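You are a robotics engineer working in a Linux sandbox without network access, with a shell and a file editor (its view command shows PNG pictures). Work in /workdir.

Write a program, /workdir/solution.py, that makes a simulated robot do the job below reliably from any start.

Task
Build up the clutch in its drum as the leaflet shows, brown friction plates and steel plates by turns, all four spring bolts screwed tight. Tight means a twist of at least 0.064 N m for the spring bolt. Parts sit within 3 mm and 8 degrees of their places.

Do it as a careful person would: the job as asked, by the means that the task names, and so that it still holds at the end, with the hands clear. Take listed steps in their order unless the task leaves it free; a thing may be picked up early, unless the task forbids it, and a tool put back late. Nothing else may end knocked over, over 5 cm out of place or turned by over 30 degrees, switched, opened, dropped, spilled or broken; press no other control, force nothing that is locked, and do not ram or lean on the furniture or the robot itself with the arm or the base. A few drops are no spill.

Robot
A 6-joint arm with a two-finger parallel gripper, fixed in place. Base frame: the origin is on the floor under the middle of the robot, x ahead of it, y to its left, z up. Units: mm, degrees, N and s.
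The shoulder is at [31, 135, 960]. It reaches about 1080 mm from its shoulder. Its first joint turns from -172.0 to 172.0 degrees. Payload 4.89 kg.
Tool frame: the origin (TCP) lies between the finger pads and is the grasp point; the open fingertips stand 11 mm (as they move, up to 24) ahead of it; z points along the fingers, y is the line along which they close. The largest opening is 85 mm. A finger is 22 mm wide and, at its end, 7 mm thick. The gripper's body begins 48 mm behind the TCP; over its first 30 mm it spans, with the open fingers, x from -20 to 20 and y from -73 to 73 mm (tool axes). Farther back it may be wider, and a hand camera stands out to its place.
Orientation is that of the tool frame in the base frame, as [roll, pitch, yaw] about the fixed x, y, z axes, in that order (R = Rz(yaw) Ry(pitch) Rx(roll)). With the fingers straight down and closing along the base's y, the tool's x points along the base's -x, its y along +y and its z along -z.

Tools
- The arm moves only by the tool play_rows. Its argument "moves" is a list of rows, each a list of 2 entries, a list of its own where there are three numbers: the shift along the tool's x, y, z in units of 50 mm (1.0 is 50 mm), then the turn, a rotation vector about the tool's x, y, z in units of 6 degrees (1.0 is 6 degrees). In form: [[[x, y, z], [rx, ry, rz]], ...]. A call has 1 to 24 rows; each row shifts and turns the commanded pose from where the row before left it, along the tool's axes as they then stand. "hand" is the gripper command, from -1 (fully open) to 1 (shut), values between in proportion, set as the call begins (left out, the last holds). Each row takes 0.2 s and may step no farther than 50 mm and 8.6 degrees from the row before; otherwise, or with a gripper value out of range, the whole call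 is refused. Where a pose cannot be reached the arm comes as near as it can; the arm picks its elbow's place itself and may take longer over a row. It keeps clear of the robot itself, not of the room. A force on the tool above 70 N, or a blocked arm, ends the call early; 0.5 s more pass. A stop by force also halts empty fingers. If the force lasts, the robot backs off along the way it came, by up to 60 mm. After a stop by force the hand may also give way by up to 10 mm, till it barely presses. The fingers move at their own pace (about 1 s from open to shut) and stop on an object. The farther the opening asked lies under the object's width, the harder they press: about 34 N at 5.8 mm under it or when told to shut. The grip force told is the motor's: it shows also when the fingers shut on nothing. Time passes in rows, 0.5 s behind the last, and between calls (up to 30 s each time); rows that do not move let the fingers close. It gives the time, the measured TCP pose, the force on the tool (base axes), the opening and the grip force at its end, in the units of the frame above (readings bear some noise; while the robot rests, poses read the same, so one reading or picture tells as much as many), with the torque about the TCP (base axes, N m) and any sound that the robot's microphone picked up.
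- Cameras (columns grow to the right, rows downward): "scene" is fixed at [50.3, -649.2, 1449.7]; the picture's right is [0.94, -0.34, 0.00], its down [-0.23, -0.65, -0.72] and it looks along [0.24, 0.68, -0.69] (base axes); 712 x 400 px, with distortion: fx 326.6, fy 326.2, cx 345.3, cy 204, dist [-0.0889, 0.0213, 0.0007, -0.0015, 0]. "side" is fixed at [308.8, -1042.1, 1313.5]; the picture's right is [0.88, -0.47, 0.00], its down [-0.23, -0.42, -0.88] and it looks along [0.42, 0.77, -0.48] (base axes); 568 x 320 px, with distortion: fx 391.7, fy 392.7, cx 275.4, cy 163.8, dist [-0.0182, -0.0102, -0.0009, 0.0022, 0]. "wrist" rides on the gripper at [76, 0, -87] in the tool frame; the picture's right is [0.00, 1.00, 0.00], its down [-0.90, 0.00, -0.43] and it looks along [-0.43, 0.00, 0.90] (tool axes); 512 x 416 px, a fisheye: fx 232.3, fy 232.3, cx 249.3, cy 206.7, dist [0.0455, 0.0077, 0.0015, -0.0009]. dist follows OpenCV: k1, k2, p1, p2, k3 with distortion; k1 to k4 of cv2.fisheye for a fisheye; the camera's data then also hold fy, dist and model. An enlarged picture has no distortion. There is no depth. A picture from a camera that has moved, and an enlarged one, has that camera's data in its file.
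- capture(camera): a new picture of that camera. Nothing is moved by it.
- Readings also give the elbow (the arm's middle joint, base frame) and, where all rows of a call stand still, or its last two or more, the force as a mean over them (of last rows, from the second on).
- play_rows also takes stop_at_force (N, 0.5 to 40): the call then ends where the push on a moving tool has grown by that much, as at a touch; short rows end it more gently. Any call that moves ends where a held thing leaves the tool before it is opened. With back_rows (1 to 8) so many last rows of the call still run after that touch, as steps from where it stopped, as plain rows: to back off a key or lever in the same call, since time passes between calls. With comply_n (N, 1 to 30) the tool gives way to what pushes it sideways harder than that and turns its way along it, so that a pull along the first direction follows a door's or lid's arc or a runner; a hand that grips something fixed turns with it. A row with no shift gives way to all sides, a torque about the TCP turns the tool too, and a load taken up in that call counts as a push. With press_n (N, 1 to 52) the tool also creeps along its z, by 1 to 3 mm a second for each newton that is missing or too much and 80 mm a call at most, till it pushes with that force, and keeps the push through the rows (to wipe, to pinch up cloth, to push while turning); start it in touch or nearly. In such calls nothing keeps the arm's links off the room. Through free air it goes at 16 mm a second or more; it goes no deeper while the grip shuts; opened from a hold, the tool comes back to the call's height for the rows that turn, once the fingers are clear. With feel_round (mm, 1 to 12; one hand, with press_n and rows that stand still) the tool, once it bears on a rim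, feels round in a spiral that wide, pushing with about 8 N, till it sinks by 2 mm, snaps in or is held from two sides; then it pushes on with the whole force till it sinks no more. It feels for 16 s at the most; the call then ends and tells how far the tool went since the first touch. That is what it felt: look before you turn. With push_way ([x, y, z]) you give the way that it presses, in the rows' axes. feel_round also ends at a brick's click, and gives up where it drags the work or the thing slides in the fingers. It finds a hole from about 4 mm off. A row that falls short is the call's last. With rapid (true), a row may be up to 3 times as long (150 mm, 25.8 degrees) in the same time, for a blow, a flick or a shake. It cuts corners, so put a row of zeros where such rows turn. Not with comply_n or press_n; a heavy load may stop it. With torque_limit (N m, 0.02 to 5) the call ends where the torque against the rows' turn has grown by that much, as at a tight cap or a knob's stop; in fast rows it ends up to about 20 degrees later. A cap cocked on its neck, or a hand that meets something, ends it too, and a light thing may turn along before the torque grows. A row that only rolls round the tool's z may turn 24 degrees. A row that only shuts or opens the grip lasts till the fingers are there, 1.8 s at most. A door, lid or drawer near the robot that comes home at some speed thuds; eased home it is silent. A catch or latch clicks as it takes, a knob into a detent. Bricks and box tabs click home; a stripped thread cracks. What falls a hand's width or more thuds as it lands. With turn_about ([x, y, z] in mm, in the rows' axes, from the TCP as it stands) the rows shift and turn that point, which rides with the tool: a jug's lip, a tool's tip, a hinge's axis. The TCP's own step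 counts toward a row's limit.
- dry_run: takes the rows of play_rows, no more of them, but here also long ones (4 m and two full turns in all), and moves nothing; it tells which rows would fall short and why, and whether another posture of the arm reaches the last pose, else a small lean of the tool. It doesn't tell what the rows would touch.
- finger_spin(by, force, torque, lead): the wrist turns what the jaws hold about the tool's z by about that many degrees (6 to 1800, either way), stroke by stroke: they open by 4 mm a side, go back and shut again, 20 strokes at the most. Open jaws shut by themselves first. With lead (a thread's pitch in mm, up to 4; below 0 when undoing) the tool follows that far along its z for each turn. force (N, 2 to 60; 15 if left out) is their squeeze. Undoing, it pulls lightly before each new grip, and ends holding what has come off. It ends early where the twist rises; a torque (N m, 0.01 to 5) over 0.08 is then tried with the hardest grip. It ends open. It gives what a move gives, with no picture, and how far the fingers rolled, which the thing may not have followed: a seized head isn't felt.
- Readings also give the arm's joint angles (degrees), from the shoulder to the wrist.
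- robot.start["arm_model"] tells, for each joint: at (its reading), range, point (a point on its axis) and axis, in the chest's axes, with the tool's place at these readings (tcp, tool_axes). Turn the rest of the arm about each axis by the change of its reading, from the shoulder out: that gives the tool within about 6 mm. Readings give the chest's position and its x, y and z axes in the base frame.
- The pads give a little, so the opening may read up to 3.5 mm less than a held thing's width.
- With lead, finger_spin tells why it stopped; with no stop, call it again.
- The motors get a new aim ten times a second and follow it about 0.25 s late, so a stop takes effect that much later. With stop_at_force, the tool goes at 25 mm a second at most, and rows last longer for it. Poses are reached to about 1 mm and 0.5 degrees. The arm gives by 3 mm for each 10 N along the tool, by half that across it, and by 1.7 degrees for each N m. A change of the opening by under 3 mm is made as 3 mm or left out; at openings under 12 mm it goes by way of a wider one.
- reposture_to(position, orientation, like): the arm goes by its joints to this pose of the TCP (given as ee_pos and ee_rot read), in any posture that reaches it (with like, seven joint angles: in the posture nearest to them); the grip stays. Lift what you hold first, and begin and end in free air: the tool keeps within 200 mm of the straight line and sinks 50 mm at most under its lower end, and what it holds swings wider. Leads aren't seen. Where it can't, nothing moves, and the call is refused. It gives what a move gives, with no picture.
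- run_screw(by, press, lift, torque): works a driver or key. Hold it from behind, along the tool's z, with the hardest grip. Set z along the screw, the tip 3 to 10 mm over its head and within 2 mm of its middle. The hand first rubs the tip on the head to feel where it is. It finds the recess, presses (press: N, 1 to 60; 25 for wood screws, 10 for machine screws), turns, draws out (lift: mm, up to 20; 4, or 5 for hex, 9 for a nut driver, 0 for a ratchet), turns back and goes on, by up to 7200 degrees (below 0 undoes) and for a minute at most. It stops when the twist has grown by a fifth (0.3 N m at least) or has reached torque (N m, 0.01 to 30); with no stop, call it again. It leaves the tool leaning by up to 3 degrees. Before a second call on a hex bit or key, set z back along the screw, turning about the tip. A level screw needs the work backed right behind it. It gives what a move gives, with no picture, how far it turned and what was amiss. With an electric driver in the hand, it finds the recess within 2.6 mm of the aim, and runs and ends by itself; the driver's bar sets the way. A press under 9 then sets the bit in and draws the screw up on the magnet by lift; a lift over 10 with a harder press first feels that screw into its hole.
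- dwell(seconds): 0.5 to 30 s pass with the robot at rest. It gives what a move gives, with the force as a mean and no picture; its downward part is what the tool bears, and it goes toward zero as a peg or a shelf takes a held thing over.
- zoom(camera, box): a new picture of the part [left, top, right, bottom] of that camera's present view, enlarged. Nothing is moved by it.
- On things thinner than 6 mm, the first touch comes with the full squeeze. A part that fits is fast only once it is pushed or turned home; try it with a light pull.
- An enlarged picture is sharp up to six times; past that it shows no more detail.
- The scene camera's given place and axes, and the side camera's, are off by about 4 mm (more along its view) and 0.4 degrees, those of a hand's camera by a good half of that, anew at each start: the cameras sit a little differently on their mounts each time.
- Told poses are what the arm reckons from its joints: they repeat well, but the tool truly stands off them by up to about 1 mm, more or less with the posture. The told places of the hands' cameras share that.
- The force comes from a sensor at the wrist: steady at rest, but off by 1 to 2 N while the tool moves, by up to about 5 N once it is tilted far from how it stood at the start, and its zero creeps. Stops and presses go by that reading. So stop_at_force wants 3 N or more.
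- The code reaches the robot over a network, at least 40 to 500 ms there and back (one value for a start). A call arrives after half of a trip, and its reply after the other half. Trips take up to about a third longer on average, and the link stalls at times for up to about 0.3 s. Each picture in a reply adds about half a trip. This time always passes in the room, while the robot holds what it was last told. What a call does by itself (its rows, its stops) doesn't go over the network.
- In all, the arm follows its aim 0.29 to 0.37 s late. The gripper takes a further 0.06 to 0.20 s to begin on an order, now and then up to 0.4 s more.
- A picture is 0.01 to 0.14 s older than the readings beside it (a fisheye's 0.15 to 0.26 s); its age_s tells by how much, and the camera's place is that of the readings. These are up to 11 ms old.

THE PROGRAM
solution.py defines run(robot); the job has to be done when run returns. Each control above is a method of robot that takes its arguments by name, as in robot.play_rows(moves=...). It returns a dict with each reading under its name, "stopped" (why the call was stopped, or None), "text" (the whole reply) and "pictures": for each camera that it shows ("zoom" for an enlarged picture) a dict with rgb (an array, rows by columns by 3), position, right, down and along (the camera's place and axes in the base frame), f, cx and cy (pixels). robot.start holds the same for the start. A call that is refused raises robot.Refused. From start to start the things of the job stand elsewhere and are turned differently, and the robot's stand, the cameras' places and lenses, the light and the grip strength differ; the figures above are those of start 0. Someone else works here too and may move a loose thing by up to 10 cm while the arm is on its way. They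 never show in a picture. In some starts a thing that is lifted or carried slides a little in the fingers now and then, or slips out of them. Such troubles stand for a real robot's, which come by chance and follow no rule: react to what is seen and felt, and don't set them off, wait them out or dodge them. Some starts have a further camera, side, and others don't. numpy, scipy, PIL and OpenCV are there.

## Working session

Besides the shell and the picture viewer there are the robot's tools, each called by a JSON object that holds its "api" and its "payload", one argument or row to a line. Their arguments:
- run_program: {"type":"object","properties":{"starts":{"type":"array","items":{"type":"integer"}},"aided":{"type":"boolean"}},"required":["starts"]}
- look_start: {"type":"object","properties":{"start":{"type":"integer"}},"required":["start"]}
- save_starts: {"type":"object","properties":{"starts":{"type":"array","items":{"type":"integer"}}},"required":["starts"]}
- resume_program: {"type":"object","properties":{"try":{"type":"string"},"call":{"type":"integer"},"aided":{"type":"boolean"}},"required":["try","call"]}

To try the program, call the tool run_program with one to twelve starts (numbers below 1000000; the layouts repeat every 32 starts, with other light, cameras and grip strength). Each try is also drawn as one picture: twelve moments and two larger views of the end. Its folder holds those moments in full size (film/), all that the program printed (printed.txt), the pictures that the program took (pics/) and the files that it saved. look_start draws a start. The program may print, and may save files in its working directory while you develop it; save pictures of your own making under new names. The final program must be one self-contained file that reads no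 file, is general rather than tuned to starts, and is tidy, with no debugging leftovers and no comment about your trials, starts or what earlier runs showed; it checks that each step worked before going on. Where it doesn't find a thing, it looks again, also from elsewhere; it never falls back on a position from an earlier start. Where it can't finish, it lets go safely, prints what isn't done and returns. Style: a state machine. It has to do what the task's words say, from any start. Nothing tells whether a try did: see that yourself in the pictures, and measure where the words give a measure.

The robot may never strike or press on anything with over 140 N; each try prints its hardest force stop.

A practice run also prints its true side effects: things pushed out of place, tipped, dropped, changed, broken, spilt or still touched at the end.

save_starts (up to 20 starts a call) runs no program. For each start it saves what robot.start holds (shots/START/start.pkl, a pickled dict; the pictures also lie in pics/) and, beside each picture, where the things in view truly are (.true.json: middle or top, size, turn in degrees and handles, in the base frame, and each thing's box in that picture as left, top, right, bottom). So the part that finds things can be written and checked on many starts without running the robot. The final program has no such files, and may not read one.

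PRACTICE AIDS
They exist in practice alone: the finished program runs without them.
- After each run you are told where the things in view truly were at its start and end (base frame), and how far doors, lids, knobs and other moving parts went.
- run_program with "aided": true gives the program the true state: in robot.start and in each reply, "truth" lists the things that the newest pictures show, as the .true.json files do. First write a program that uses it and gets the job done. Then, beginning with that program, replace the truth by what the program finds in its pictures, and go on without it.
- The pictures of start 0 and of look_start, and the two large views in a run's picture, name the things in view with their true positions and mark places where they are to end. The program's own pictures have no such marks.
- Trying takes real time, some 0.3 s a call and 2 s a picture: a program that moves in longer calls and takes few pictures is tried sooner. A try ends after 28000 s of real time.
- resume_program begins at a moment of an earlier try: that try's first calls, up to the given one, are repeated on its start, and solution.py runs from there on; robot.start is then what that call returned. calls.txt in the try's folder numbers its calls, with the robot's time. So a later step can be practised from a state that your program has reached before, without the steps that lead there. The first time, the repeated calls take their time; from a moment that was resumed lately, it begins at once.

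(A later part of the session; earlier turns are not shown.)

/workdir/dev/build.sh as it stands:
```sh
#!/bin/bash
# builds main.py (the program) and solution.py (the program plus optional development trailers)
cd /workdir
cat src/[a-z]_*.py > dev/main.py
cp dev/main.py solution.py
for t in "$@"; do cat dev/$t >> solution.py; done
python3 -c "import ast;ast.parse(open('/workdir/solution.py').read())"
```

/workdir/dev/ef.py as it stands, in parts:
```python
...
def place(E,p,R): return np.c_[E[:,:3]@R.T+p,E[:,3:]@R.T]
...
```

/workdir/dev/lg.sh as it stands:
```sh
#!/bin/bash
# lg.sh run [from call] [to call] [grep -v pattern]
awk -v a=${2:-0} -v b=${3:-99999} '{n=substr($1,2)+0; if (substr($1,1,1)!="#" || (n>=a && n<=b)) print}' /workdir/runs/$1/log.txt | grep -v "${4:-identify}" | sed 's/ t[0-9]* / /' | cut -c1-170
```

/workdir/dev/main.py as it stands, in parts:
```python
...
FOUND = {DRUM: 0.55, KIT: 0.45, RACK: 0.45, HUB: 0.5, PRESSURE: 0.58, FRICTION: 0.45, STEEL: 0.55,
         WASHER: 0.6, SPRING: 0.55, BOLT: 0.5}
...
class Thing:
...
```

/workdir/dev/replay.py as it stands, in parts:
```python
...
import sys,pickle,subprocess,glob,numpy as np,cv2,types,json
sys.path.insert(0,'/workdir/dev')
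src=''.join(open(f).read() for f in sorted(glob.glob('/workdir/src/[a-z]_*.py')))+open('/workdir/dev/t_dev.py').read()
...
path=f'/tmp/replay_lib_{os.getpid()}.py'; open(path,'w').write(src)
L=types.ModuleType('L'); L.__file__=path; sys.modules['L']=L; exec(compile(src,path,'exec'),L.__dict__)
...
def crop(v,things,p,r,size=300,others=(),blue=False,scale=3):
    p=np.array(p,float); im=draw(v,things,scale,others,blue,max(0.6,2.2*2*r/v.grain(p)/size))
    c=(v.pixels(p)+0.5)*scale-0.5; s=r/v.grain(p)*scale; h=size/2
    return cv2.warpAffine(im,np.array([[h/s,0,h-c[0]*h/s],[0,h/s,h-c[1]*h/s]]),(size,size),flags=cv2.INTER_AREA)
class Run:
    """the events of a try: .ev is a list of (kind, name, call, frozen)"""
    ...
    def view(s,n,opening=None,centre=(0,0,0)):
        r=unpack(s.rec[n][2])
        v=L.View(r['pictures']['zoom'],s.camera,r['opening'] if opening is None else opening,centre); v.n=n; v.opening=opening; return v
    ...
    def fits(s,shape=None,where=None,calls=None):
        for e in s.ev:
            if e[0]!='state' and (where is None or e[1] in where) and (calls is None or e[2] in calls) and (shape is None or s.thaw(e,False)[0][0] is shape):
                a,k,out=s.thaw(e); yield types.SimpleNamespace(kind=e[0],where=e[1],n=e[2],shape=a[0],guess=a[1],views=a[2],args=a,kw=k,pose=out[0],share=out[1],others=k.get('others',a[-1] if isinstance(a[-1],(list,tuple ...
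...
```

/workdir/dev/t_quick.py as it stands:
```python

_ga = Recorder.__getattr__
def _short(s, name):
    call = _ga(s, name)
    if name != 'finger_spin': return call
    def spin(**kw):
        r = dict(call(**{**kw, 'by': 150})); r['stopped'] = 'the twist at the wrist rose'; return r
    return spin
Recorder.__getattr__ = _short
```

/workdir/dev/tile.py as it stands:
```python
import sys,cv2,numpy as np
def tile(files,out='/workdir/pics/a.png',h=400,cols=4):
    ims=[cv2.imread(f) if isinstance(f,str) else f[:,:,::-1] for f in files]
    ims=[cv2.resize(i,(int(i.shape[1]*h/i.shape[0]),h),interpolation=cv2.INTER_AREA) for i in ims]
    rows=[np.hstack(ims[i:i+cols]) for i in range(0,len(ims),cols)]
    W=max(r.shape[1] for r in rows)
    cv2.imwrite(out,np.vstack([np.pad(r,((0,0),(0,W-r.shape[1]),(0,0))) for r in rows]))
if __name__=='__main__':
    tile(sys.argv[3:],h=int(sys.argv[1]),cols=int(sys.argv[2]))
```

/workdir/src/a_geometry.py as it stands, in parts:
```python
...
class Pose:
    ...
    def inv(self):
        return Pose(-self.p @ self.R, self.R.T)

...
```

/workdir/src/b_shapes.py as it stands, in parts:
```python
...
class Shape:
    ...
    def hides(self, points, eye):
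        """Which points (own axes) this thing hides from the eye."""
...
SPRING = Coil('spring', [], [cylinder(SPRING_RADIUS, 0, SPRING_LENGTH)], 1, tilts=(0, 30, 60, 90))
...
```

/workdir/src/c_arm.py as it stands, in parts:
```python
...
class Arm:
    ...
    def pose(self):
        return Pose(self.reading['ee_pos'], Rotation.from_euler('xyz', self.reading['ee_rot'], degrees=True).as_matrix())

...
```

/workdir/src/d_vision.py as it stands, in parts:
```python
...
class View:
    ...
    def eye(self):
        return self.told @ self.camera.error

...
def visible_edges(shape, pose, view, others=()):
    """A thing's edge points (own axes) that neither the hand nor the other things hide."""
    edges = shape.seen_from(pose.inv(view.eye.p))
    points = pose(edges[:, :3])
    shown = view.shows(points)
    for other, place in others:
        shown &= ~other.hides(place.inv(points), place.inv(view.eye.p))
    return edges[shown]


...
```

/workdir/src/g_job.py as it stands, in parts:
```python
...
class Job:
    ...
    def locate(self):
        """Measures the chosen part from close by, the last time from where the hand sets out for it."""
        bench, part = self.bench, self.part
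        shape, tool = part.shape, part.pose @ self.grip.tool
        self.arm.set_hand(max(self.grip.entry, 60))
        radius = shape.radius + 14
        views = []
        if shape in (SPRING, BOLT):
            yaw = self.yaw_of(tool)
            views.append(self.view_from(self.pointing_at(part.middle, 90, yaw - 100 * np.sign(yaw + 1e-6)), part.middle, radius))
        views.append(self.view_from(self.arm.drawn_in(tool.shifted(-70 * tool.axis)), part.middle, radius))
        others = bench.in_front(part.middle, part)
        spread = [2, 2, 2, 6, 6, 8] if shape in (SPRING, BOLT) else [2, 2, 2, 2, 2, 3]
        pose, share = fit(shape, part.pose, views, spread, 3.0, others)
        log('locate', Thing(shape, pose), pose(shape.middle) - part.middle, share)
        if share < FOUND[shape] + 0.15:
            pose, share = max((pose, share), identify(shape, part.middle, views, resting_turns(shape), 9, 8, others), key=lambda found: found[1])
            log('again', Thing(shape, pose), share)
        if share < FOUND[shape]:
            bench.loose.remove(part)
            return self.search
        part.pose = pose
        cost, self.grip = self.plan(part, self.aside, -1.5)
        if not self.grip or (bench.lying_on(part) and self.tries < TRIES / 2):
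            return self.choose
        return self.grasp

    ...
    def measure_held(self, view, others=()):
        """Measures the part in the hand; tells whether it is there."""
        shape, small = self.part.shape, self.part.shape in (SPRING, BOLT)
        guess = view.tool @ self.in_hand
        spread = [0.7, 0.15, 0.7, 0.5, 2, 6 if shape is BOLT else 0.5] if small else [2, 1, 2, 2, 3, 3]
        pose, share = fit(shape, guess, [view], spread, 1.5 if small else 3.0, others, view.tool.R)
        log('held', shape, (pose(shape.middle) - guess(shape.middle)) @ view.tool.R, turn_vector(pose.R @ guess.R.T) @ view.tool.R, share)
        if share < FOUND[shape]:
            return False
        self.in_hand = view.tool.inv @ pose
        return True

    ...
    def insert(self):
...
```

View /workdir/pics/a.png

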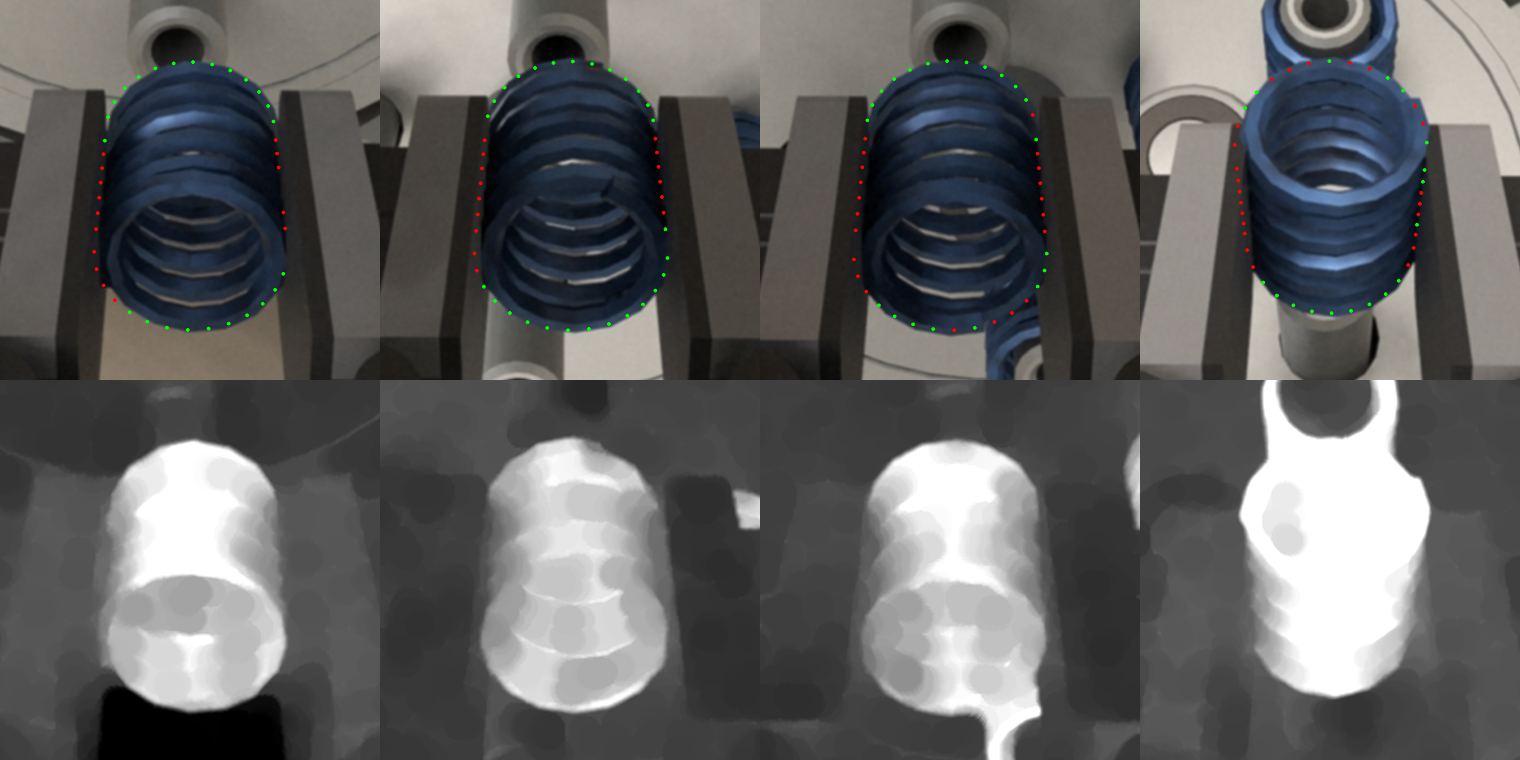

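```bash
cd /workdir; cat > dev/sub.py <<'E'
def sub(p,*pairs):
    p='/workdir/src/'+p; s=open(p).read()
    for a,b in zip(pairs[::2],pairs[1::2]):
        assert s.count(a)==1,(p,a,s.count(a))
        s=s.replace(a,b)
    open(p,'w').write(s)
def between(p,a,b,new):
    p='/workdir/src/'+p; s=open(p).read()
    assert s.count(a)==1,(a,s.count(a))
    i=s.index(a); j=s.index(b,i) if b else len(s)
    open(p,'w').write(s[:i]+new+s[j:])
E
python3 - <<'E'
import sys; sys.path.insert(0,'/workdir/dev')
from sub import *
sub('d_vision.py','''    """A thing's edge points (own axes) that neither the hand nor the other things hide."""
''','''    """A thing's edge points (own axes) that nothing hides; a spring's don't show against another spring either."""
''','''    for other, place in others:
        shown &= ~other.hides(place.inv(points), place.inv(view.eye.p))
''','''    for other, place in others:
        beyond = (points - view.eye.p) * (shape is other is SPRING)
        shown &= ~other.hides(place.inv(points + beyond), place.inv(view.eye.p))
''')
sub('g_job.py',"[0.7, 0.15, 0.7, 0.5, 2,","[0.7, 0.4, 0.7, 0.5, 2,",'''        if share < FOUND[shape]:
            return False
''','''        if share < FOUND[shape] - 0.2 * small:
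            return False
''')
E
dev/build.sh t_dev.py t_quick.py
```

```text
(no output)
```

{"api": "run_program", "payload": {
  "starts": [0,1,2,4,5,9,12,15]
}}

```text
start 0: the program ran to its end; ended at 1006 s after 358 calls; force stops 0; side effects: none; picture: runs/014_start0/film.png
truly, at the start (base frame, mm): bronze thrust washer middle [610.0, -236.0, 758.0], turned -90.0 degrees; clutch hub middle [626.0, -127.0, 765.0], turned -94.0 degrees; brown friction plate middle [692.0, 204.0, 759.0], turned -98.0 degrees; steel plate middle [826.0, -452.0, 758.0], turned -85.0 degrees; brown friction plate middle [669.0, 56.0, 759.0], turned -88.0 degrees; steel plate middle [821.0, -602.0, 758.0], turned -71.0 degrees; brown friction plate middle [850.0, 180.0, 759.0], turned -78.0 degrees; steel plate middle [661.0, -597.0, 758.0], turned -57.0 degrees; brown friction plate middle [828.0, 32.0, 759.0], turned -68.0 degrees; pressure plate middle [792.0, -446.0, 769.0], turned 18.0 degrees; blue clutch spring middle [719.0, -252.0, 760.0], turned 173.0 degrees; blue clutch spring middle [759.0, -274.0, 759.0], turned 72.0 degrees; blue clutch spring middle [813.0, -329.0, 751.0], turned 178.0 degrees; blue clutch spring middle [655.0, -326.0, 760.0], turned -90.0 degrees; spring bolt middle [655.0, -236.0, 765.0], turned -90.0 degrees; spring bolt middle [655.0, -281.0, 765.0], turned -90.0 degrees
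truly, at the end (base frame, mm): bronze thrust washer middle [820.0, -215.0, 781.0], turned -70.0 degrees; clutch hub middle [820.0, -215.0, 807.0], turned -90.0 degrees; brown friction plate middle [692.0, 204.0, 759.0], turned -98.0 degrees; steel plate middle [820.0, -215.0, 796.0], turned -90.0 degrees; brown friction plate middle [820.0, -215.0, 799.0], turned -90.0 degrees; steel plate middle [820.0, -215.0, 790.0], turned -60.0 degrees; brown friction plate middle [820.0, -215.0, 788.0], turned -90.0 degrees; steel plate middle [661.0, -597.0, 758.0], turned -57.0 degrees; brown friction plate middle [820.0, -215.0, 793.0], turned -90.0 degrees; pressure plate middle [667.0, -446.0, 767.0], turned 24.0 degrees; blue clutch spring middle [719.0, -252.0, 760.0], turned 173.0 degrees; blue clutch spring middle [759.0, -274.0, 759.0], turned 72.0 degrees; blue clutch spring middle [813.0, -329.0, 751.0], turned 178.0 degrees; blue clutch spring middle [655.0, -326.0, 760.0], turned -90.0 degrees; spring bolt middle [656.0, -235.0, 765.0], turned -83.0 degrees; spring bolt middle [655.0, -281.0, 765.0], turned -90.0 degrees
.py", line 1150, in work
    state = state()
  File "solution.py", line 1696, in g
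    return f(self)
  File "solution.py", line 1338, in choose
    self.count_try(f'the {self.step.name} could not be fitted')
    ~~~~~~~~~~~~~~^^^^^^^^^^^^^^^^^^^^^^^^^^^^^^^^^^^^^^^^^^^^^
  File "solution.py", line 1155, in count_try
    raise GiveUp(failure)
<run_path>.GiveUp: the steel plate could not be fitted

start 1: the program ran to its end; ended at 1030 s after 477 calls; force stops 0; side effects: none; picture: runs/014_start1/film.png
truly, at the start (base frame, mm): bronze thrust washer middle [610.0, -236.0, 758.0], turned -90.0 degrees; clutch hub middle [602.0, -144.0, 765.0], turned 179.0 degrees; brown friction plate middle [674.0, 188.0, 759.0], turned -79.0 degrees; steel plate middle [822.0, -456.0, 758.0], turned -66.0 degrees; brown friction plate middle [703.0, 41.0, 759.0], turned -69.0 degrees; steel plate middle [867.0, -599.0, 758.0], turned -52.0 degrees; brown friction plate middle [831.0, 219.0, 759.0], turned -59.0 degrees; steel plate middle [714.0, -646.0, 758.0], turned -38.0 degrees; brown friction plate middle [860.0, 72.0, 759.0], turned -49.0 degrees; pressure plate middle [687.0, -502.0, 767.0], turned 6.0 degrees; blue clutch spring middle [777.0, -134.0, 759.0], turned 126.0 degrees; blue clutch spring middle [731.0, -279.0, 755.0], turned 88.0 degrees; blue clutch spring middle [754.0, -318.0, 751.0], turned 46.0 degrees; blue clutch spring middle [655.0, -326.0, 760.0], turned -90.0 degrees; spring bolt middle [689.0, -205.0, 752.0], turned -180.0 degrees; spring bolt middle [655.0, -281.0, 765.0], turned -90.0 degrees
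truly, at the end (base frame, mm): bronze thrust washer middle [820.0, -215.0, 781.0], turned -69.0 degrees; clutch hub middle [820.0, -215.0, 807.0], turned -180.0 degrees; brown friction plate middle [820.0, -215.0, 804.0], turned -90.0 degrees; steel plate middle [820.0, -214.0, 790.0], turned -90.0 degrees; brown friction plate middle [820.0, -215.0, 799.0], turned -90.0 degrees; steel plate middle [820.0, -215.0, 801.0], turned -60.0 degrees; brown friction plate middle [820.0, -215.0, 793.0], turned -90.0 degrees; steel plate middle [820.0, -215.0, 796.0], turned -60.0 degrees; brown friction plate middle [820.0, -215.0, 788.0], turned -60.0 degrees; pressure plate middle [820.0, -214.0, 816.0], turned 0.0 degrees; blue clutch spring middle [838.0, -233.0, 821.0], turned 178.0 degrees; blue clutch spring middle [839.0, -196.0, 821.0], turned -22.0 degrees; blue clutch spring middle [801.0, -233.0, 821.0], turned 134.0 degrees; blue clutch spring middle [802.0, -197.0, 821.0], turned -81.0 degrees; spring bolt middle [802.0, -196.0, 839.0], turned 46.0 degrees; spring bolt middle [802.0, -233.0, 839.0], turned 154.0 degrees
The clutch is built up and its four bolts are tight.

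start 2: the program ran to its end; ended at 184 s after 80 calls; force stops 0; side effects: none; picture: runs/014_start2/film.png
truly, at the start (base frame, mm): bronze thrust washer middle [599.0, -120.0, 758.0], turned -85.0 degrees; clutch hub middle [653.0, 6.0, 765.0], turned -80.0 degrees; brown friction plate middle [684.0, 341.0, 759.0], turned -88.0 degrees; steel plate middle [835.0, -300.0, 758.0], turned -78.0 degrees; brown friction plate middle [689.0, 191.0, 759.0], turned -78.0 degrees; steel plate middle [848.0, -449.0, 758.0], turned -64.0 degrees; brown friction plate middle [844.0, 346.0, 759.0], turned -68.0 degrees; steel plate middle [688.0, -463.0, 758.0], turned -50.0 degrees; brown friction plate middle [849.0, 196.0, 759.0], turned -58.0 degrees; pressure plate middle [768.0, -328.0, 767.0], turned 148.0 degrees; blue clutch spring middle [688.0, -113.0, 760.0], turned -85.0 degrees; blue clutch spring middle [741.0, -133.0, 759.0], turned 139.0 degrees; blue clutch spring middle [822.0, -173.0, 749.0], turned 10.0 degrees; blue clutch spring middle [651.0, -206.0, 760.0], turned -85.0 degrees; spring bolt middle [644.0, -116.0, 765.0], turned -85.0 degrees; spring bolt middle [647.0, -161.0, 765.0], turned -85.0 degrees
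truly, at the end (base frame, mm): bronze thrust washer middle [820.0, -64.0, 782.0], turned -43.0 degrees; clutch hub middle [820.0, -64.0, 809.0], turned -90.0 degrees; brown friction plate middle [684.0, 341.0, 759.0], turned -88.0 degrees; steel plate middle [835.0, -300.0, 758.0], turned -78.0 degrees; brown friction plate middle [689.0, 191.0, 759.0], turned -78.0 degrees; steel plate middle [848.0, -449.0, 758.0], turned -64.0 degrees; brown friction plate middle [844.0, 346.0, 759.0], turned -68.0 degrees; steel plate middle [688.0, -463.0, 758.0], turned -50.0 degrees; brown friction plate middle [849.0, 196.0, 759.0], turned -58.0 degrees; pressure plate middle [768.0, -328.0, 767.0], turned 148.0 degrees; blue clutch spring middle [688.0, -113.0, 760.0], turned -85.0 degrees; blue clutch spring middle [741.0, -133.0, 759.0], turned 139.0 degrees; blue clutch spring middle [822.0, -173.0, 749.0], turned 10.0 degrees; blue clutch spring middle [651.0, -206.0, 760.0], turned -85.0 degrees; spring bolt middle [644.0, -116.0, 765.0], turned -85.0 degrees; spring bolt middle [647.0, -161.0, 765.0], turned -85.0 degrees
:
  File "solution.py", line 1712, in run
    _run(_LOG['r'])
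    ~~~~^^^^^^^^^^^
  File "solution.py", line 1612, in run
    job.work(job.find_drum)
    ~~~~~~~~^^^^^^^^^^^^^^^
  File "solution.py", line 1150, in work
    state = state()
  File "solution.py", line 1696, in g
    return f(self)
  File "solution.py", line 1576, in verify
    raise GiveUp('not seated')
<run_path>.GiveUp: not seated

start 4: the program ran to its end; ended at 1158 s after 466 calls; force stops 0; side effects: none; picture: runs/014_start4/film.png
truly, at the start (base frame, mm): bronze thrust washer middle [547.0, -245.0, 758.0], turned -135.0 degrees; clutch hub middle [656.0, -205.0, 765.0], turned -134.0 degrees; brown friction plate middle [895.0, -1.0, 759.0], turned -138.0 degrees; steel plate middle [541.0, -583.0, 758.0], turned -133.0 degrees; brown friction plate middle [784.0, -101.0, 759.0], turned -128.0 degrees; steel plate middle [425.0, -678.0, 758.0], turned -119.0 degrees; brown friction plate middle [1002.0, -120.0, 759.0], turned -118.0 degrees; steel plate middle [323.0, -555.0, 758.0], turned -105.0 degrees; brown friction plate middle [891.0, -220.0, 759.0], turned -108.0 degrees; pressure plate middle [405.0, -474.0, 767.0], turned 1.0 degrees; blue clutch spring middle [611.0, -308.0, 760.0], turned -135.0 degrees; blue clutch spring middle [618.0, -383.0, 759.0], turned -177.0 degrees; blue clutch spring middle [666.0, -449.0, 759.0], turned -29.0 degrees; blue clutch spring middle [515.0, -340.0, 760.0], turned -135.0 degrees; spring bolt middle [579.0, -276.0, 765.0], turned -135.0 degrees; spring bolt middle [547.0, -308.0, 765.0], turned -135.0 degrees
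truly, at the end (base frame, mm): bronze thrust washer middle [710.0, -379.0, 781.0], turned 167.0 degrees; clutch hub middle [711.0, -378.0, 807.0], turned -135.0 degrees; brown friction plate middle [710.0, -378.0, 793.0], turned -135.0 degrees; steel plate middle [711.0, -378.0, 801.0], turned -135.0 degrees; brown friction plate middle [710.0, -378.0, 799.0], turned -135.0 degrees; steel plate middle [711.0, -378.0, 796.0], turned -105.0 degrees; brown friction plate middle [710.0, -378.0, 804.0], turned -135.0 degrees; steel plate middle [711.0, -378.0, 790.0], turned -105.0 degrees; brown friction plate middle [710.0, -378.0, 788.0], turned -105.0 degrees; pressure plate middle [711.0, -379.0, 816.0], turned 135.0 degrees; blue clutch spring middle [710.0, -353.0, 821.0], turned -177.0 degrees; blue clutch spring middle [710.0, -405.0, 821.0], turned 120.0 degrees; blue clutch spring middle [736.0, -378.0, 821.0], turned 71.0 degrees; blue clutch spring middle [685.0, -378.0, 821.0], turned -96.0 degrees; spring bolt middle [737.0, -378.0, 839.0], turned 83.0 degrees; spring bolt middle [711.0, -404.0, 839.0], turned 83.0 degrees
The clutch is built up and its four bolts are tight.

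start 5: the program ran to its end; ended at 1009 s after 322 calls; force stops 0; side effects: none; picture: runs/014_start5/film.png
truly, at the start (base frame, mm): bronze thrust washer middle [710.0, -186.0, 758.0], turned -90.0 degrees; clutch hub middle [752.0, -82.0, 765.0], turned -93.0 degrees; brown friction plate middle [764.0, 239.0, 759.0], turned -95.0 degrees; steel plate middle [968.0, -469.0, 758.0], turned -102.0 degrees; brown friction plate middle [750.0, 89.0, 759.0], turned -85.0 degrees; steel plate middle [918.0, -610.0, 758.0], turned -88.0 degrees; brown friction plate middle [923.0, 224.0, 759.0], turned -75.0 degrees; steel plate middle [767.0, -557.0, 758.0], turned -74.0 degrees; brown friction plate middle [910.0, 75.0, 759.0], turned -65.0 degrees; pressure plate middle [779.0, -507.0, 769.0], turned -12.0 degrees; blue clutch spring middle [800.0, -186.0, 760.0], turned -90.0 degrees; blue clutch spring middle [831.0, -240.0, 760.0], turned 128.0 degrees; blue clutch spring middle [861.0, -294.0, 751.0], turned -71.0 degrees; blue clutch spring middle [755.0, -276.0, 760.0], turned -90.0 degrees; spring bolt middle [755.0, -186.0, 765.0], turned -90.0 degrees; spring bolt middle [755.0, -231.0, 765.0], turned -90.0 degrees
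truly, at the end (base frame, mm): bronze thrust washer middle [920.0, -165.0, 781.0], turned -58.0 degrees; clutch hub middle [920.0, -166.0, 807.0], turned -90.0 degrees; brown friction plate middle [920.0, -165.0, 793.0], turned -120.0 degrees; steel plate middle [920.0, -165.0, 790.0], turned -90.0 degrees; brown friction plate middle [920.0, -165.0, 799.0], turned -90.0 degrees; steel plate middle [920.0, -165.0, 796.0], turned -60.0 degrees; brown friction plate middle [920.0, -166.0, 788.0], turned -90.0 degrees; steel plate middle [767.0, -557.0, 758.0], turned -74.0 degrees; brown friction plate middle [910.0, 75.0, 759.0], turned -65.0 degrees; pressure plate middle [779.0, -507.0, 769.0], turned -12.0 degrees; blue clutch spring middle [799.0, -185.0, 760.0], turned -90.0 degrees; blue clutch spring middle [830.0, -240.0, 759.0], turned 127.0 degrees; blue clutch spring middle [861.0, -294.0, 751.0], turned -71.0 degrees; blue clutch spring middle [754.0, -275.0, 760.0], turned -90.0 degrees; spring bolt middle [753.0, -185.0, 765.0], turned -90.0 degrees; spring bolt middle [754.0, -230.0, 765.0], turned -90.0 degrees
.py", line 1150, in work
    state = state()
  File "solution.py", line 1696, in g
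    return f(self)
  File "solution.py", line 1338, in choose
    self.count_try(f'the {self.step.name} could not be fitted')
    ~~~~~~~~~~~~~~^^^^^^^^^^^^^^^^^^^^^^^^^^^^^^^^^^^^^^^^^^^^^
  File "solution.py", line 1155, in count_try
    raise GiveUp(failure)
<run_path>.GiveUp: the steel plate could not be fitted

start 9: the program ran to its end; ended at 178 s after 75 calls; force stops 0; side effects: none; picture: runs/014_start9/film.png
truly, at the start (base frame, mm): bronze thrust washer middle [560.0, 114.0, 758.0], turned -90.0 degrees; clutch hub middle [592.0, 218.0, 765.0], turned -94.0 degrees; brown friction plate middle [658.0, 553.0, 759.0], turned -89.0 degrees; steel plate middle [799.0, -128.0, 758.0], turned -90.0 degrees; brown friction plate middle [662.0, 403.0, 759.0], turned -79.0 degrees; steel plate middle [781.0, -277.0, 758.0], turned -76.0 degrees; brown friction plate middle [818.0, 557.0, 759.0], turned -69.0 degrees; steel plate middle [623.0, -258.0, 758.0], turned -62.0 degrees; brown friction plate middle [822.0, 407.0, 759.0], turned -59.0 degrees; pressure plate middle [639.0, -161.0, 769.0], turned -11.0 degrees; blue clutch spring middle [666.0, 177.0, 749.0], turned -91.0 degrees; blue clutch spring middle [650.0, 69.0, 760.0], turned -90.0 degrees; blue clutch spring middle [797.0, 28.0, 749.0], turned 9.0 degrees; blue clutch spring middle [605.0, 24.0, 760.0], turned -90.0 degrees; spring bolt middle [605.0, 114.0, 765.0], turned -90.0 degrees; spring bolt middle [605.0, 69.0, 765.0], turned -90.0 degrees
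truly, at the end (base frame, mm): bronze thrust washer middle [770.0, 136.0, 782.0], turned -39.0 degrees; clutch hub middle [770.0, 136.0, 809.0], turned -90.0 degrees; brown friction plate middle [658.0, 553.0, 759.0], turned -89.0 degrees; steel plate middle [799.0, -128.0, 758.0], turned -90.0 degrees; brown friction plate middle [662.0, 403.0, 759.0], turned -79.0 degrees; steel plate middle [781.0, -277.0, 758.0], turned -76.0 degrees; brown friction plate middle [818.0, 557.0, 759.0], turned -69.0 degrees; steel plate middle [623.0, -258.0, 758.0], turned -62.0 degrees; brown friction plate middle [822.0, 407.0, 759.0], turned -59.0 degrees; pressure plate middle [639.0, -161.0, 769.0], turned -11.0 degrees; blue clutch spring middle [666.0, 177.0, 749.0], turned -91.0 degrees; blue clutch spring middle [650.0, 69.0, 760.0], turned -90.0 degrees; blue clutch spring middle [797.0, 28.0, 749.0], turned 9.0 degrees; blue clutch spring middle [605.0, 24.0, 760.0], turned -90.0 degrees; spring bolt middle [605.0, 114.0, 765.0], turned -90.0 degrees; spring bolt middle [605.0, 69.0, 765.0], turned -90.0 degrees
:
  File "solution.py", line 1712, in run
    _run(_LOG['r'])
    ~~~~^^^^^^^^^^^
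  File "solution.py", line 1612, in run
    job.work(job.find_drum)
    ~~~~~~~~^^^^^^^^^^^^^^^
  File "solution.py", line 1150, in work
    state = state()
  File "solution.py", line 1696, in g
    return f(self)
  File "solution.py", line 1576, in verify
    raise GiveUp('not seated')
<run_path>.GiveUp: not seated

start 12: the program ran to its end; ended at 277 s after 154 calls; force stops 0; side effects: none; picture: runs/014_start12/film.png
truly, at the start (base frame, mm): bronze thrust washer middle [610.0, -286.0, 758.0], turned -90.0 degrees; clutch hub middle [648.0, -170.0, 765.0], turned -83.0 degrees; brown friction plate middle [666.0, 146.0, 759.0], turned -85.0 degrees; steel plate middle [854.0, -502.0, 758.0], turned -87.0 degrees; brown friction plate middle [679.0, -4.0, 759.0], turned -75.0 degrees; steel plate middle [845.0, -652.0, 758.0], turned -73.0 degrees; brown friction plate middle [825.0, 160.0, 759.0], turned -65.0 degrees; steel plate middle [685.0, -642.0, 758.0], turned -59.0 degrees; brown friction plate middle [838.0, 10.0, 759.0], turned -55.0 degrees; pressure plate middle [746.0, -521.0, 765.0], turned 163.0 degrees; blue clutch spring middle [718.0, -290.0, 760.0], turned 101.0 degrees; blue clutch spring middle [700.0, -331.0, 760.0], turned -90.0 degrees; blue clutch spring middle [757.0, -366.0, 749.0], turned -178.0 degrees; blue clutch spring middle [655.0, -376.0, 760.0], turned -90.0 degrees; spring bolt middle [645.0, -235.0, 750.0], turned -83.0 degrees; spring bolt middle [655.0, -331.0, 765.0], turned -90.0 degrees
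truly, at the end (base frame, mm): bronze thrust washer middle [820.0, -265.0, 781.0], turned -55.0 degrees; clutch hub middle [648.0, -170.0, 765.0], turned -83.0 degrees; brown friction plate middle [666.0, 146.0, 759.0], turned -85.0 degrees; steel plate middle [854.0, -502.0, 758.0], turned -87.0 degrees; brown friction plate middle [679.0, -4.0, 759.0], turned -75.0 degrees; steel plate middle [845.0, -652.0, 758.0], turned -73.0 degrees; brown friction plate middle [825.0, 160.0, 759.0], turned -65.0 degrees; steel plate middle [685.0, -642.0, 758.0], turned -59.0 degrees; brown friction plate middle [838.0, 10.0, 759.0], turned -55.0 degrees; pressure plate middle [746.0, -521.0, 765.0], turned 163.0 degrees; blue clutch spring middle [719.0, -290.0, 760.0], turned 101.0 degrees; blue clutch spring middle [700.0, -331.0, 760.0], turned -90.0 degrees; blue clutch spring middle [757.0, -366.0, 749.0], turned -178.0 degrees; blue clutch spring middle [655.0, -376.0, 760.0], turned -90.0 degrees; spring bolt middle [645.0, -235.0, 750.0], turned -83.0 degrees; spring bolt middle [655.0, -331.0, 765.0], turned -90.0 degrees
ution.py", line 1150, in work
    state = state()
  File "solution.py", line 1696, in g
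    return f(self)
  File "solution.py", line 1338, in choose
    self.count_try(f'the {self.step.name} could not be fitted')
    ~~~~~~~~~~~~~~^^^^^^^^^^^^^^^^^^^^^^^^^^^^^^^^^^^^^^^^^^^^^
  File "solution.py", line 1155, in count_try
    raise GiveUp(failure)
<run_path>.GiveUp: the washer could not be fitted

start 15: the program ran to its end; ended at 175 s after 74 calls; force stops 0; side effects: none; picture: runs/014_start15/film.png
truly, at the start (base frame, mm): bronze thrust washer middle [590.0, -259.0, 758.0], turned -82.0 degrees; clutch hub middle [660.0, -137.0, 765.0], turned -96.0 degrees; brown friction plate middle [681.0, 188.0, 759.0], turned -78.0 degrees; steel plate middle [842.0, -471.0, 758.0], turned -83.0 degrees; brown friction plate middle [711.0, 41.0, 759.0], turned -68.0 degrees; steel plate middle [840.0, -621.0, 758.0], turned -70.0 degrees; brown friction plate middle [838.0, 220.0, 759.0], turned -58.0 degrees; steel plate middle [680.0, -619.0, 758.0], turned -56.0 degrees; brown friction plate middle [868.0, 73.0, 759.0], turned -48.0 degrees; pressure plate middle [734.0, -478.0, 765.0], turned 10.0 degrees; blue clutch spring middle [679.0, -247.0, 760.0], turned -82.0 degrees; blue clutch spring middle [727.0, -296.0, 753.0], turned -78.0 degrees; blue clutch spring middle [872.0, -320.0, 751.0], turned -160.0 degrees; blue clutch spring middle [646.0, -342.0, 760.0], turned -82.0 degrees; spring bolt middle [634.0, -253.0, 765.0], turned -82.0 degrees; spring bolt middle [640.0, -298.0, 765.0], turned -82.0 degrees
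truly, at the end (base frame, mm): bronze thrust washer middle [820.0, -214.0, 782.0], turned -52.0 degrees; clutch hub middle [820.0, -214.0, 809.0], turned -90.0 degrees; brown friction plate middle [681.0, 188.0, 759.0], turned -78.0 degrees; steel plate middle [842.0, -471.0, 758.0], turned -83.0 degrees; brown friction plate middle [711.0, 41.0, 759.0], turned -68.0 degrees; steel plate middle [840.0, -621.0, 758.0], turned -70.0 degrees; brown friction plate middle [838.0, 220.0, 759.0], turned -58.0 degrees; steel plate middle [680.0, -619.0, 758.0], turned -56.0 degrees; brown friction plate middle [868.0, 73.0, 759.0], turned -48.0 degrees; pressure plate middle [734.0, -478.0, 765.0], turned 10.0 degrees; blue clutch spring middle [679.0, -247.0, 760.0], turned -82.0 degrees; blue clutch spring middle [727.0, -296.0, 753.0], turned -78.0 degrees; blue clutch spring middle [872.0, -320.0, 751.0], turned -160.0 degrees; blue clutch spring middle [646.0, -342.0, 760.0], turned -82.0 degrees; spring bolt middle [634.0, -253.0, 765.0], turned -82.0 degrees; spring bolt middle [640.0, -298.0, 765.0], turned -82.0 degrees
:
  File "solution.py", line 1712, in run
    _run(_LOG['r'])
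    ~~~~^^^^^^^^^^^
  File "solution.py", line 1612, in run
    job.work(job.find_drum)
    ~~~~~~~~^^^^^^^^^^^^^^^
  File "solution.py", line 1150, in work
    state = state()
  File "solution.py", line 1696, in g
    return f(self)
  File "solution.py", line 1576, in verify
    raise GiveUp('not seated')
<run_path>.GiveUp: not seated
```

```bash
cd /workdir; for s in 2 9 15; do echo == $s; dev/lg.sh 014_start$s 30 999 "identify\|File\|^ \|choose\|place\|grasp\|Trace\|cpu\|Give" | tail -16 | cut -c1-120; done; echo == 12;  dev/lg.sh 014_start12 34 75 | cut -c1-120
```

```text
== 2
#45 down False 0.71 [-0.2 -0.2 0.7]
#46 gripped 37.10 20.10
#47 carry 0.05 [821.5 -65.0 782.8]
#49 held washer [1.3 -0.1 -1.7] [-0.2 -2.8 -0.0] 0.67
#51 insert False -0.78 [-0.2 1.1 -0.8] [0.0 0.0 0.3]
#58 verify washer [-0.2 0.8 1.6] 3.70 -0.00 0.90
#61 locate <hub [654.3 6.4 765.0] y10 t0.0> [0.2 -0.2 0.6] 0.94
#65 down False 0.22 [0.0 0.8 0.2]
#66 gripped 63.70 20.50
#67 carry 0.34 [821.5 -65.0 781.8]
#69 held hub [0.0 -0.1 -0.2] [-0.1 0.0 -0.0] 0.86
#71 insert True 2.31 [-0.1 -0.7 2.3] [-0.1 -0.1 -0.1]
#73 felt [-0.7 0.4 -1.2] [0.7 0.4 -2.0]
#73 felt on [-0.7 0.4 -1.2] [0.7 0.4 -2.0]
#80 verify hub [-0.3 1.0 1.5] 3.11 -0.00 0.89

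== 9
#37 locate <washer [561.8 113.6 756.3] y0 t0.2> [0.2 -1.4 -1.9] 0.70
#37 again <washer [561.8 113.6 756.3] y0 t0.2> 0.70
#42 down False 0.34 [-0.4 0.0 0.3]
#43 gripped 37.50 34.10
#44 carry 0.00 [771.5 135.8 782.9]
#46 held washer [1.2 0.3 -1.4] [-0.0 -3.2 -0.0] 0.66
#48 insert False -0.55 [-0.2 0.5 -0.6] [-0.3 -0.2 0.2]
#55 verify washer [0.1 0.7 1.3] 2.46 0.00 0.77
#58 locate <hub [593.1 218.5 765.2] y87 t0.2> [-0.0 -0.4 0.7] 0.89
#62 down False 0.49 [0.3 0.7 0.5]
#63 gripped 63.50 34.40
#64 carry 0.50 [771.5 135.8 782.2]
#66 held hub [0.3 0.3 -0.3] [-0.0 0.0 0.0] 0.88
#68 insert False 2.04 [-0.3 0.2 2.0] [-1.3 0.3 4.3]
#75 verify hub [0.2 1.3 1.5] 3.00 -0.11 0.76

== 15
#34 survey {}
#37 locate <washer [591.6 -259.8 756.4] y0 t0.1> [1.1 -0.9 -1.3] 0.83
#41 down False -0.22 [0.3 -0.2 -0.2]
#42 gripped 36.70 26.10
#43 carry 0.05 [821.2 -215.4 783.3]
#45 held washer [1.3 -0.0 -1.0] [-0.0 -2.7 -0.0] 0.66
#47 insert False 0.07 [0.5 -0.3 0.1] [-0.1 -0.4 0.5]
#54 verify washer [0.1 0.3 1.6] 0.79 -0.00 0.82
#57 locate <hub [661.4 -137.2 765.3] y84 t0.1> [-0.1 0.2 0.3] 0.94
#61 down False 0.48 [0.4 -0.1 0.5]
#62 gripped 63.60 44.10
#63 carry 0.22 [821.2 -215.4 782.0]
#65 held hub [-0.5 -0.0 0.2] [0.0 -0.1 -0.0] 0.91
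#67 insert False 1.55 [-0.3 -0.4 1.5] [0.4 -2.0 3.2]
#74 verify hub [-0.2 0.8 1.2] 3.35 0.03 0.88

== 12
#37 down False 0.28 [-0.2 -0.0 0.3]
#38 gripped 38.00 43.30
#39 carry 0.01 [820.3 -263.8 784.7]
#41 held washer [-0.2 1.2 -1.1] [0.1 -2.6 0.0] 0.56
#41 dropped None P[820.2 -263.7 842.7][46.3 173.3 -0.4]
#65 choose <washer [821.0 -263.5 785.5] y0 t1.3> False 7.09
#68 locate <washer [819.8 -263.0 782.1] y0 t1.4> [-1.2 0.5 -3.3] 0.96
#68 grasp lean 1.38 entry 42 cost 25 flush
#73 down True -1.16 [0.4 0.4 -1.2]
#75 gripped 30.40 1.20
  File "solution.py", line 1712, in run
    _run(_LOG['r'])
    ~~~~^^^^^^^^^^^
  File "solution.py", line 1612, in run
    job.work(job.find_drum)
    ~~~~~~~~^^^^^^^^^^^^^^^
  File "solution.py", line 1150, in work
    state = state()
  File "solution.py", line 1696, in g
    return f(self)
  File "solution.py", line 1338, in choose
    self.count_try(f'the {self.step.name} could not be fitted')
    ~~~~~~~~~~~~~~^^^^^^^^^^^^^^^^^^^^^^^^^^^^^^^^^^^^^^^^^^^^^
  File "solution.py", line 1155, in count_try
    raise GiveUp(failure)
<run_path>.GiveUp: the washer could not be fitted
```

```bash
cd /workdir; for s in 0 5; do echo == $s; dev/lg.sh 014_start$s 0 999 "identify\|File\|^ \|place\|Trace\|cpu\|Give\| hub " | tail -34 | cut -c1-130; done; grep -c "STOPPED\|SOUND" runs/014*/log.txt;  grep -h "STOPPED\|SOUND" runs/014*/log.txt | head
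```

```text
== 0
#252 choose <bolt [654.6 -235.5 764.6] y30 t2.3> True 16.12
#257 locate <bolt [654.4 -235.6 765.2] y38 t3.1> [-0.2 -0.2 0.6] 0.83
#257 grasp lean 3.05 entry 30 cost 8.00 
#261 down False -0.19 [-0.6 -0.5 -0.2]
#262 gripped 20.80 33.40
#263 aside inf None
#268 choose <bolt [654.0 -236.3 765.1] y38 t3.2> True 18.17
#273 locate <bolt [654.5 -235.8 764.9] y37 t2.7> [0.5 0.4 -0.2] 0.80
#273 grasp lean 2.69 entry 30 cost 8.00 
#278 down False 0.24 [0.1 -0.5 0.2]
#279 gripped 20.80 34.40
#280 aside inf None
#285 choose <bolt [654.2 -236.1 765.1] y37 t2.9> True 18.57
#290 locate <bolt [654.5 -236.1 765.0] y38 t2.7> [0.3 0.1 -0.1] 0.76
#290 grasp lean 2.69 entry 30 cost 8.00 
#295 down False 0.56 [-0.8 0.7 0.6]
#296 gripped 20.80 33.70
#297 aside inf None
#302 choose <bolt [654.4 -236.2 765.0] y38 t2.8> True 17.80
#307 locate <bolt [654.4 -236.1 765.8] y37 t2.4> [-0.0 0.1 0.8] 0.79
#307 grasp lean 2.43 entry 30 cost 8.00 
#311 down False -0.40 [-0.5 0.4 -0.4]
#312 gripped 20.80 34.30
#313 aside inf None
#318 choose <bolt [654.9 -235.8 765.8] y37 t2.5> True 21.37
#323 locate <bolt [654.8 -234.8 765.3] y36 t2.7> [-0.0 1.0 -0.4] 0.79
#323 grasp lean 2.70 entry 30 cost 8.00 
#327 down False -0.54 [0.5 -0.2 -0.6]
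#328 gripped 20.80 33.70
#329 aside inf None
#334 choose <steel [631.6 -268.6 745.4] y12 t1.9> False 43.91
#337 locate <steel [631.6 -268.6 745.4] y12 t1.9> [0.0 0.0 0.0] 0.00
#337 again <steel [631.6 -268.6 745.4] y12 t1.9> 0.00

== 5
#235 down False 0.09 [0.1 -0.1 0.1]
#236 gripped 20.70 35.10
#237 aside inf None
#242 choose <bolt [708.9 -229.2 764.7] y31 t2.0> True 19.40
#247 locate <bolt [708.3 -229.2 764.4] y31 t1.5> [-0.7 -0.1 -0.2] 0.81
#247 grasp lean 1.49 entry 30 cost 8.00 
#251 down False 0.01 [0.2 -0.8 0.0]
#252 gripped 20.70 34.90
#253 aside inf None
#258 choose <bolt [709.1 -228.7 764.3] y31 t1.7> True 17.70
#263 locate <bolt [708.7 -228.4 764.8] y31 t1.8> [-0.5 0.3 0.4] 0.83
#263 grasp lean 1.77 entry 30 cost 8.00 
#267 down False 0.40 [0.1 0.3 0.4]
#268 gripped 20.70 35.00
#269 aside inf None
#274 choose <bolt [754.9 -184.2 764.2] y29 t2.0> True 22.81
#279 locate <bolt [754.2 -183.9 764.2] y29 t2.0> [-0.7 0.3 -0.0] 0.81
#279 grasp lean 2.05 entry 30 cost 8.00 
#283 down False -1.10 [0.1 0.6 -1.1]
#284 gripped 20.70 34.70
#285 aside inf None
#290 choose <bolt [754.6 -183.4 764.2] y28 t2.4> True 19.85
#295 locate <bolt [753.8 -183.3 764.7] y29 t2.2> [-0.7 0.1 0.5] 0.77
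#295 grasp lean 2.16 entry 30 cost 8.00 
#299 down False -0.41 [0.1 -0.1 -0.4]
#300 gripped 20.40 34.80
#301 aside inf None
#306 choose <bolt [753.8 -183.8 764.7] y29 t1.8> True 20.37
#311 locate <bolt [753.4 -183.9 765.0] y29 t2.1> [-0.4 -0.0 0.3] 0.79
#311 grasp lean 2.09 entry 30 cost 8.00 
#315 down False -0.13 [0.3 0.1 -0.1]
#316 gripped 20.70 35.10
#317 aside inf None

runs/014_start0/log.txt:0
runs/014_start1/log.txt:0
runs/014_start12/log.txt:0
runs/014_start15/log.txt:0
runs/014_start2/log.txt:0
runs/014_start4/log.txt:0
runs/014_start5/log.txt:0
runs/014_start9/log.txt:0
```

```bash
cd /workdir; for s in 0 5; do echo == $s; grep "steel" runs/014_start$s/log.txt | sed 's/ t[0-9]* / /' | cut -c1-120 | grep -v "held\|verify" | awk '$2!="identify" || $(NF-1)>0.45' | head -16; done; cat > /tmp/h.py <<'E'
import sys; sys.path.insert(0,'/workdir/dev')
from replay import *
ims=[]
for run in ('014_start2','014_start15'):
    R=Run(run)
    for f in R.fits(L.WASHER,('verify',)):
        for v in f.views: ims.append(crop(v,[],f.pose(f.shape.middle)+[0,0,6],26,400,f.others,False,3))
R=Run('014_start12')
for f in R.fits(L.WASHER,('measure_held',)): ims.append(crop(f.views[0],[L.Thing(L.WASHER,f.pose)],f.pose.p,28,400,f.others,False,3))
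R=Run('014_start0')
f=[f for f in R.fits(L.STEEL,('discover',)) if f.share>0.5 and abs(f.pose.p[1]+268)<9][0]
ims.append(crop(f.views[0],[L.Thing(L.STEEL,f.pose)],f.pose.p,90,400,f.others,False,2))
f=[f for f in R.fits(L.PRESSURE,('discover',))][0]; 
for v in f.views[:2]: ims.append(crop(v,[],f.pose.p+[-50,-60,0],190,400,f.others,False,2))
tile(ims,h=380,cols=4)
E
python3 /tmp/h.py
```

```text
== 0
#26 identify [659.5 -598.1 758.7] <steel [659.5 -596.4 757.9] y3 t1.3> 0.53 2
#26 identify [818.6 -602.0 758.7] <steel [819.7 -602.3 758.2] y19 t0.4> 0.73 2
#26 identify [797.0 -448.8 744.7] <steel [793.4 -445.5 753.2] y24 t4.0> 0.73 3
#26 identify [826.4 -452.7 758.7] <steel [824.0 -452.2 759.6] y4 t0.7> 0.82 3
#34 identify [835.0 -457.1 744.7] <steel [827.0 -456.1 752.8] y29 t1.9> 0.52 2
#34 identify [776.1 -453.2 744.7] <steel [779.6 -460.3 734.2] y4 t1.1> 0.52 2
#34 survey {'steel plate': 1}
#95 choose <steel [819.7 -602.3 758.2] y19 t0.4> False 19.68
#98 locate <steel [820.1 -602.3 758.5] y19 t0.1> [0.4 -0.1 0.3] 1.00
#149 choose <steel [824.0 -452.2 759.6] y4 t0.7> False 1.40
#152 locate <steel [825.3 -452.4 758.7] y5 t0.2> [1.3 -0.2 -0.9] 0.98
#194 identify [668.5 -453.8 744.7] <steel [667.8 -450.7 753.9] y8 t1.1> 1.00 2
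#202 identify [642.5 -258.0 744.7] <steel [641.9 -261.8 741.7] y12 t2.5> 0.47 2
#202 identify [693.6 -261.9 744.7] <steel [687.2 -268.6 746.7] y15 t1.9> 0.49 2
#202 identify [628.8 -265.9 744.7] <steel [631.6 -268.6 745.4] y12 t1.9> 0.65 2
#334 choose <steel [631.6 -268.6 745.4] y12 t1.9> False 43.91
== 5
#26 identify [916.3 -608.7 757.9] <steel [918.1 -609.8 755.9] y2 t0.1> 0.87 2
#26 identify [965.4 -467.2 757.9] <steel [967.5 -467.5 757.2] y18 t0.6> 0.78 3
#26 identify [924.2 -616.5 743.9] <steel [918.1 -609.9 755.8] y2 t0.1> 0.87 2
#30 survey {'steel plate': 1}
#91 choose <steel [967.5 -467.5 757.2] y18 t0.6> False 13.38
#94 locate <steel [967.0 -468.1 757.6] y18 t0.1> [-0.4 -0.6 0.4] 0.99
#131 choose <steel [918.1 -609.8 755.9] y2 t0.1> False 20.21
#134 locate <steel [917.4 -609.4 757.6] y2 t0.2> [-0.7 0.4 1.7] 0.98
#176 identify [741.1 -205.6 743.9] <steel [740.6 -213.6 736.8] y16 t1.7> 0.72 2
#176 identify [770.5 -207.6 743.9] <steel [770.6 -214.0 735.8] y8 t0.4> 0.65 2
#176 identify [774.5 -244.9 743.9] <steel [770.3 -243.1 747.0] y-0 t0.4> 0.64 2
<run_path>.GiveUp: the steel plate could not be fitted
```

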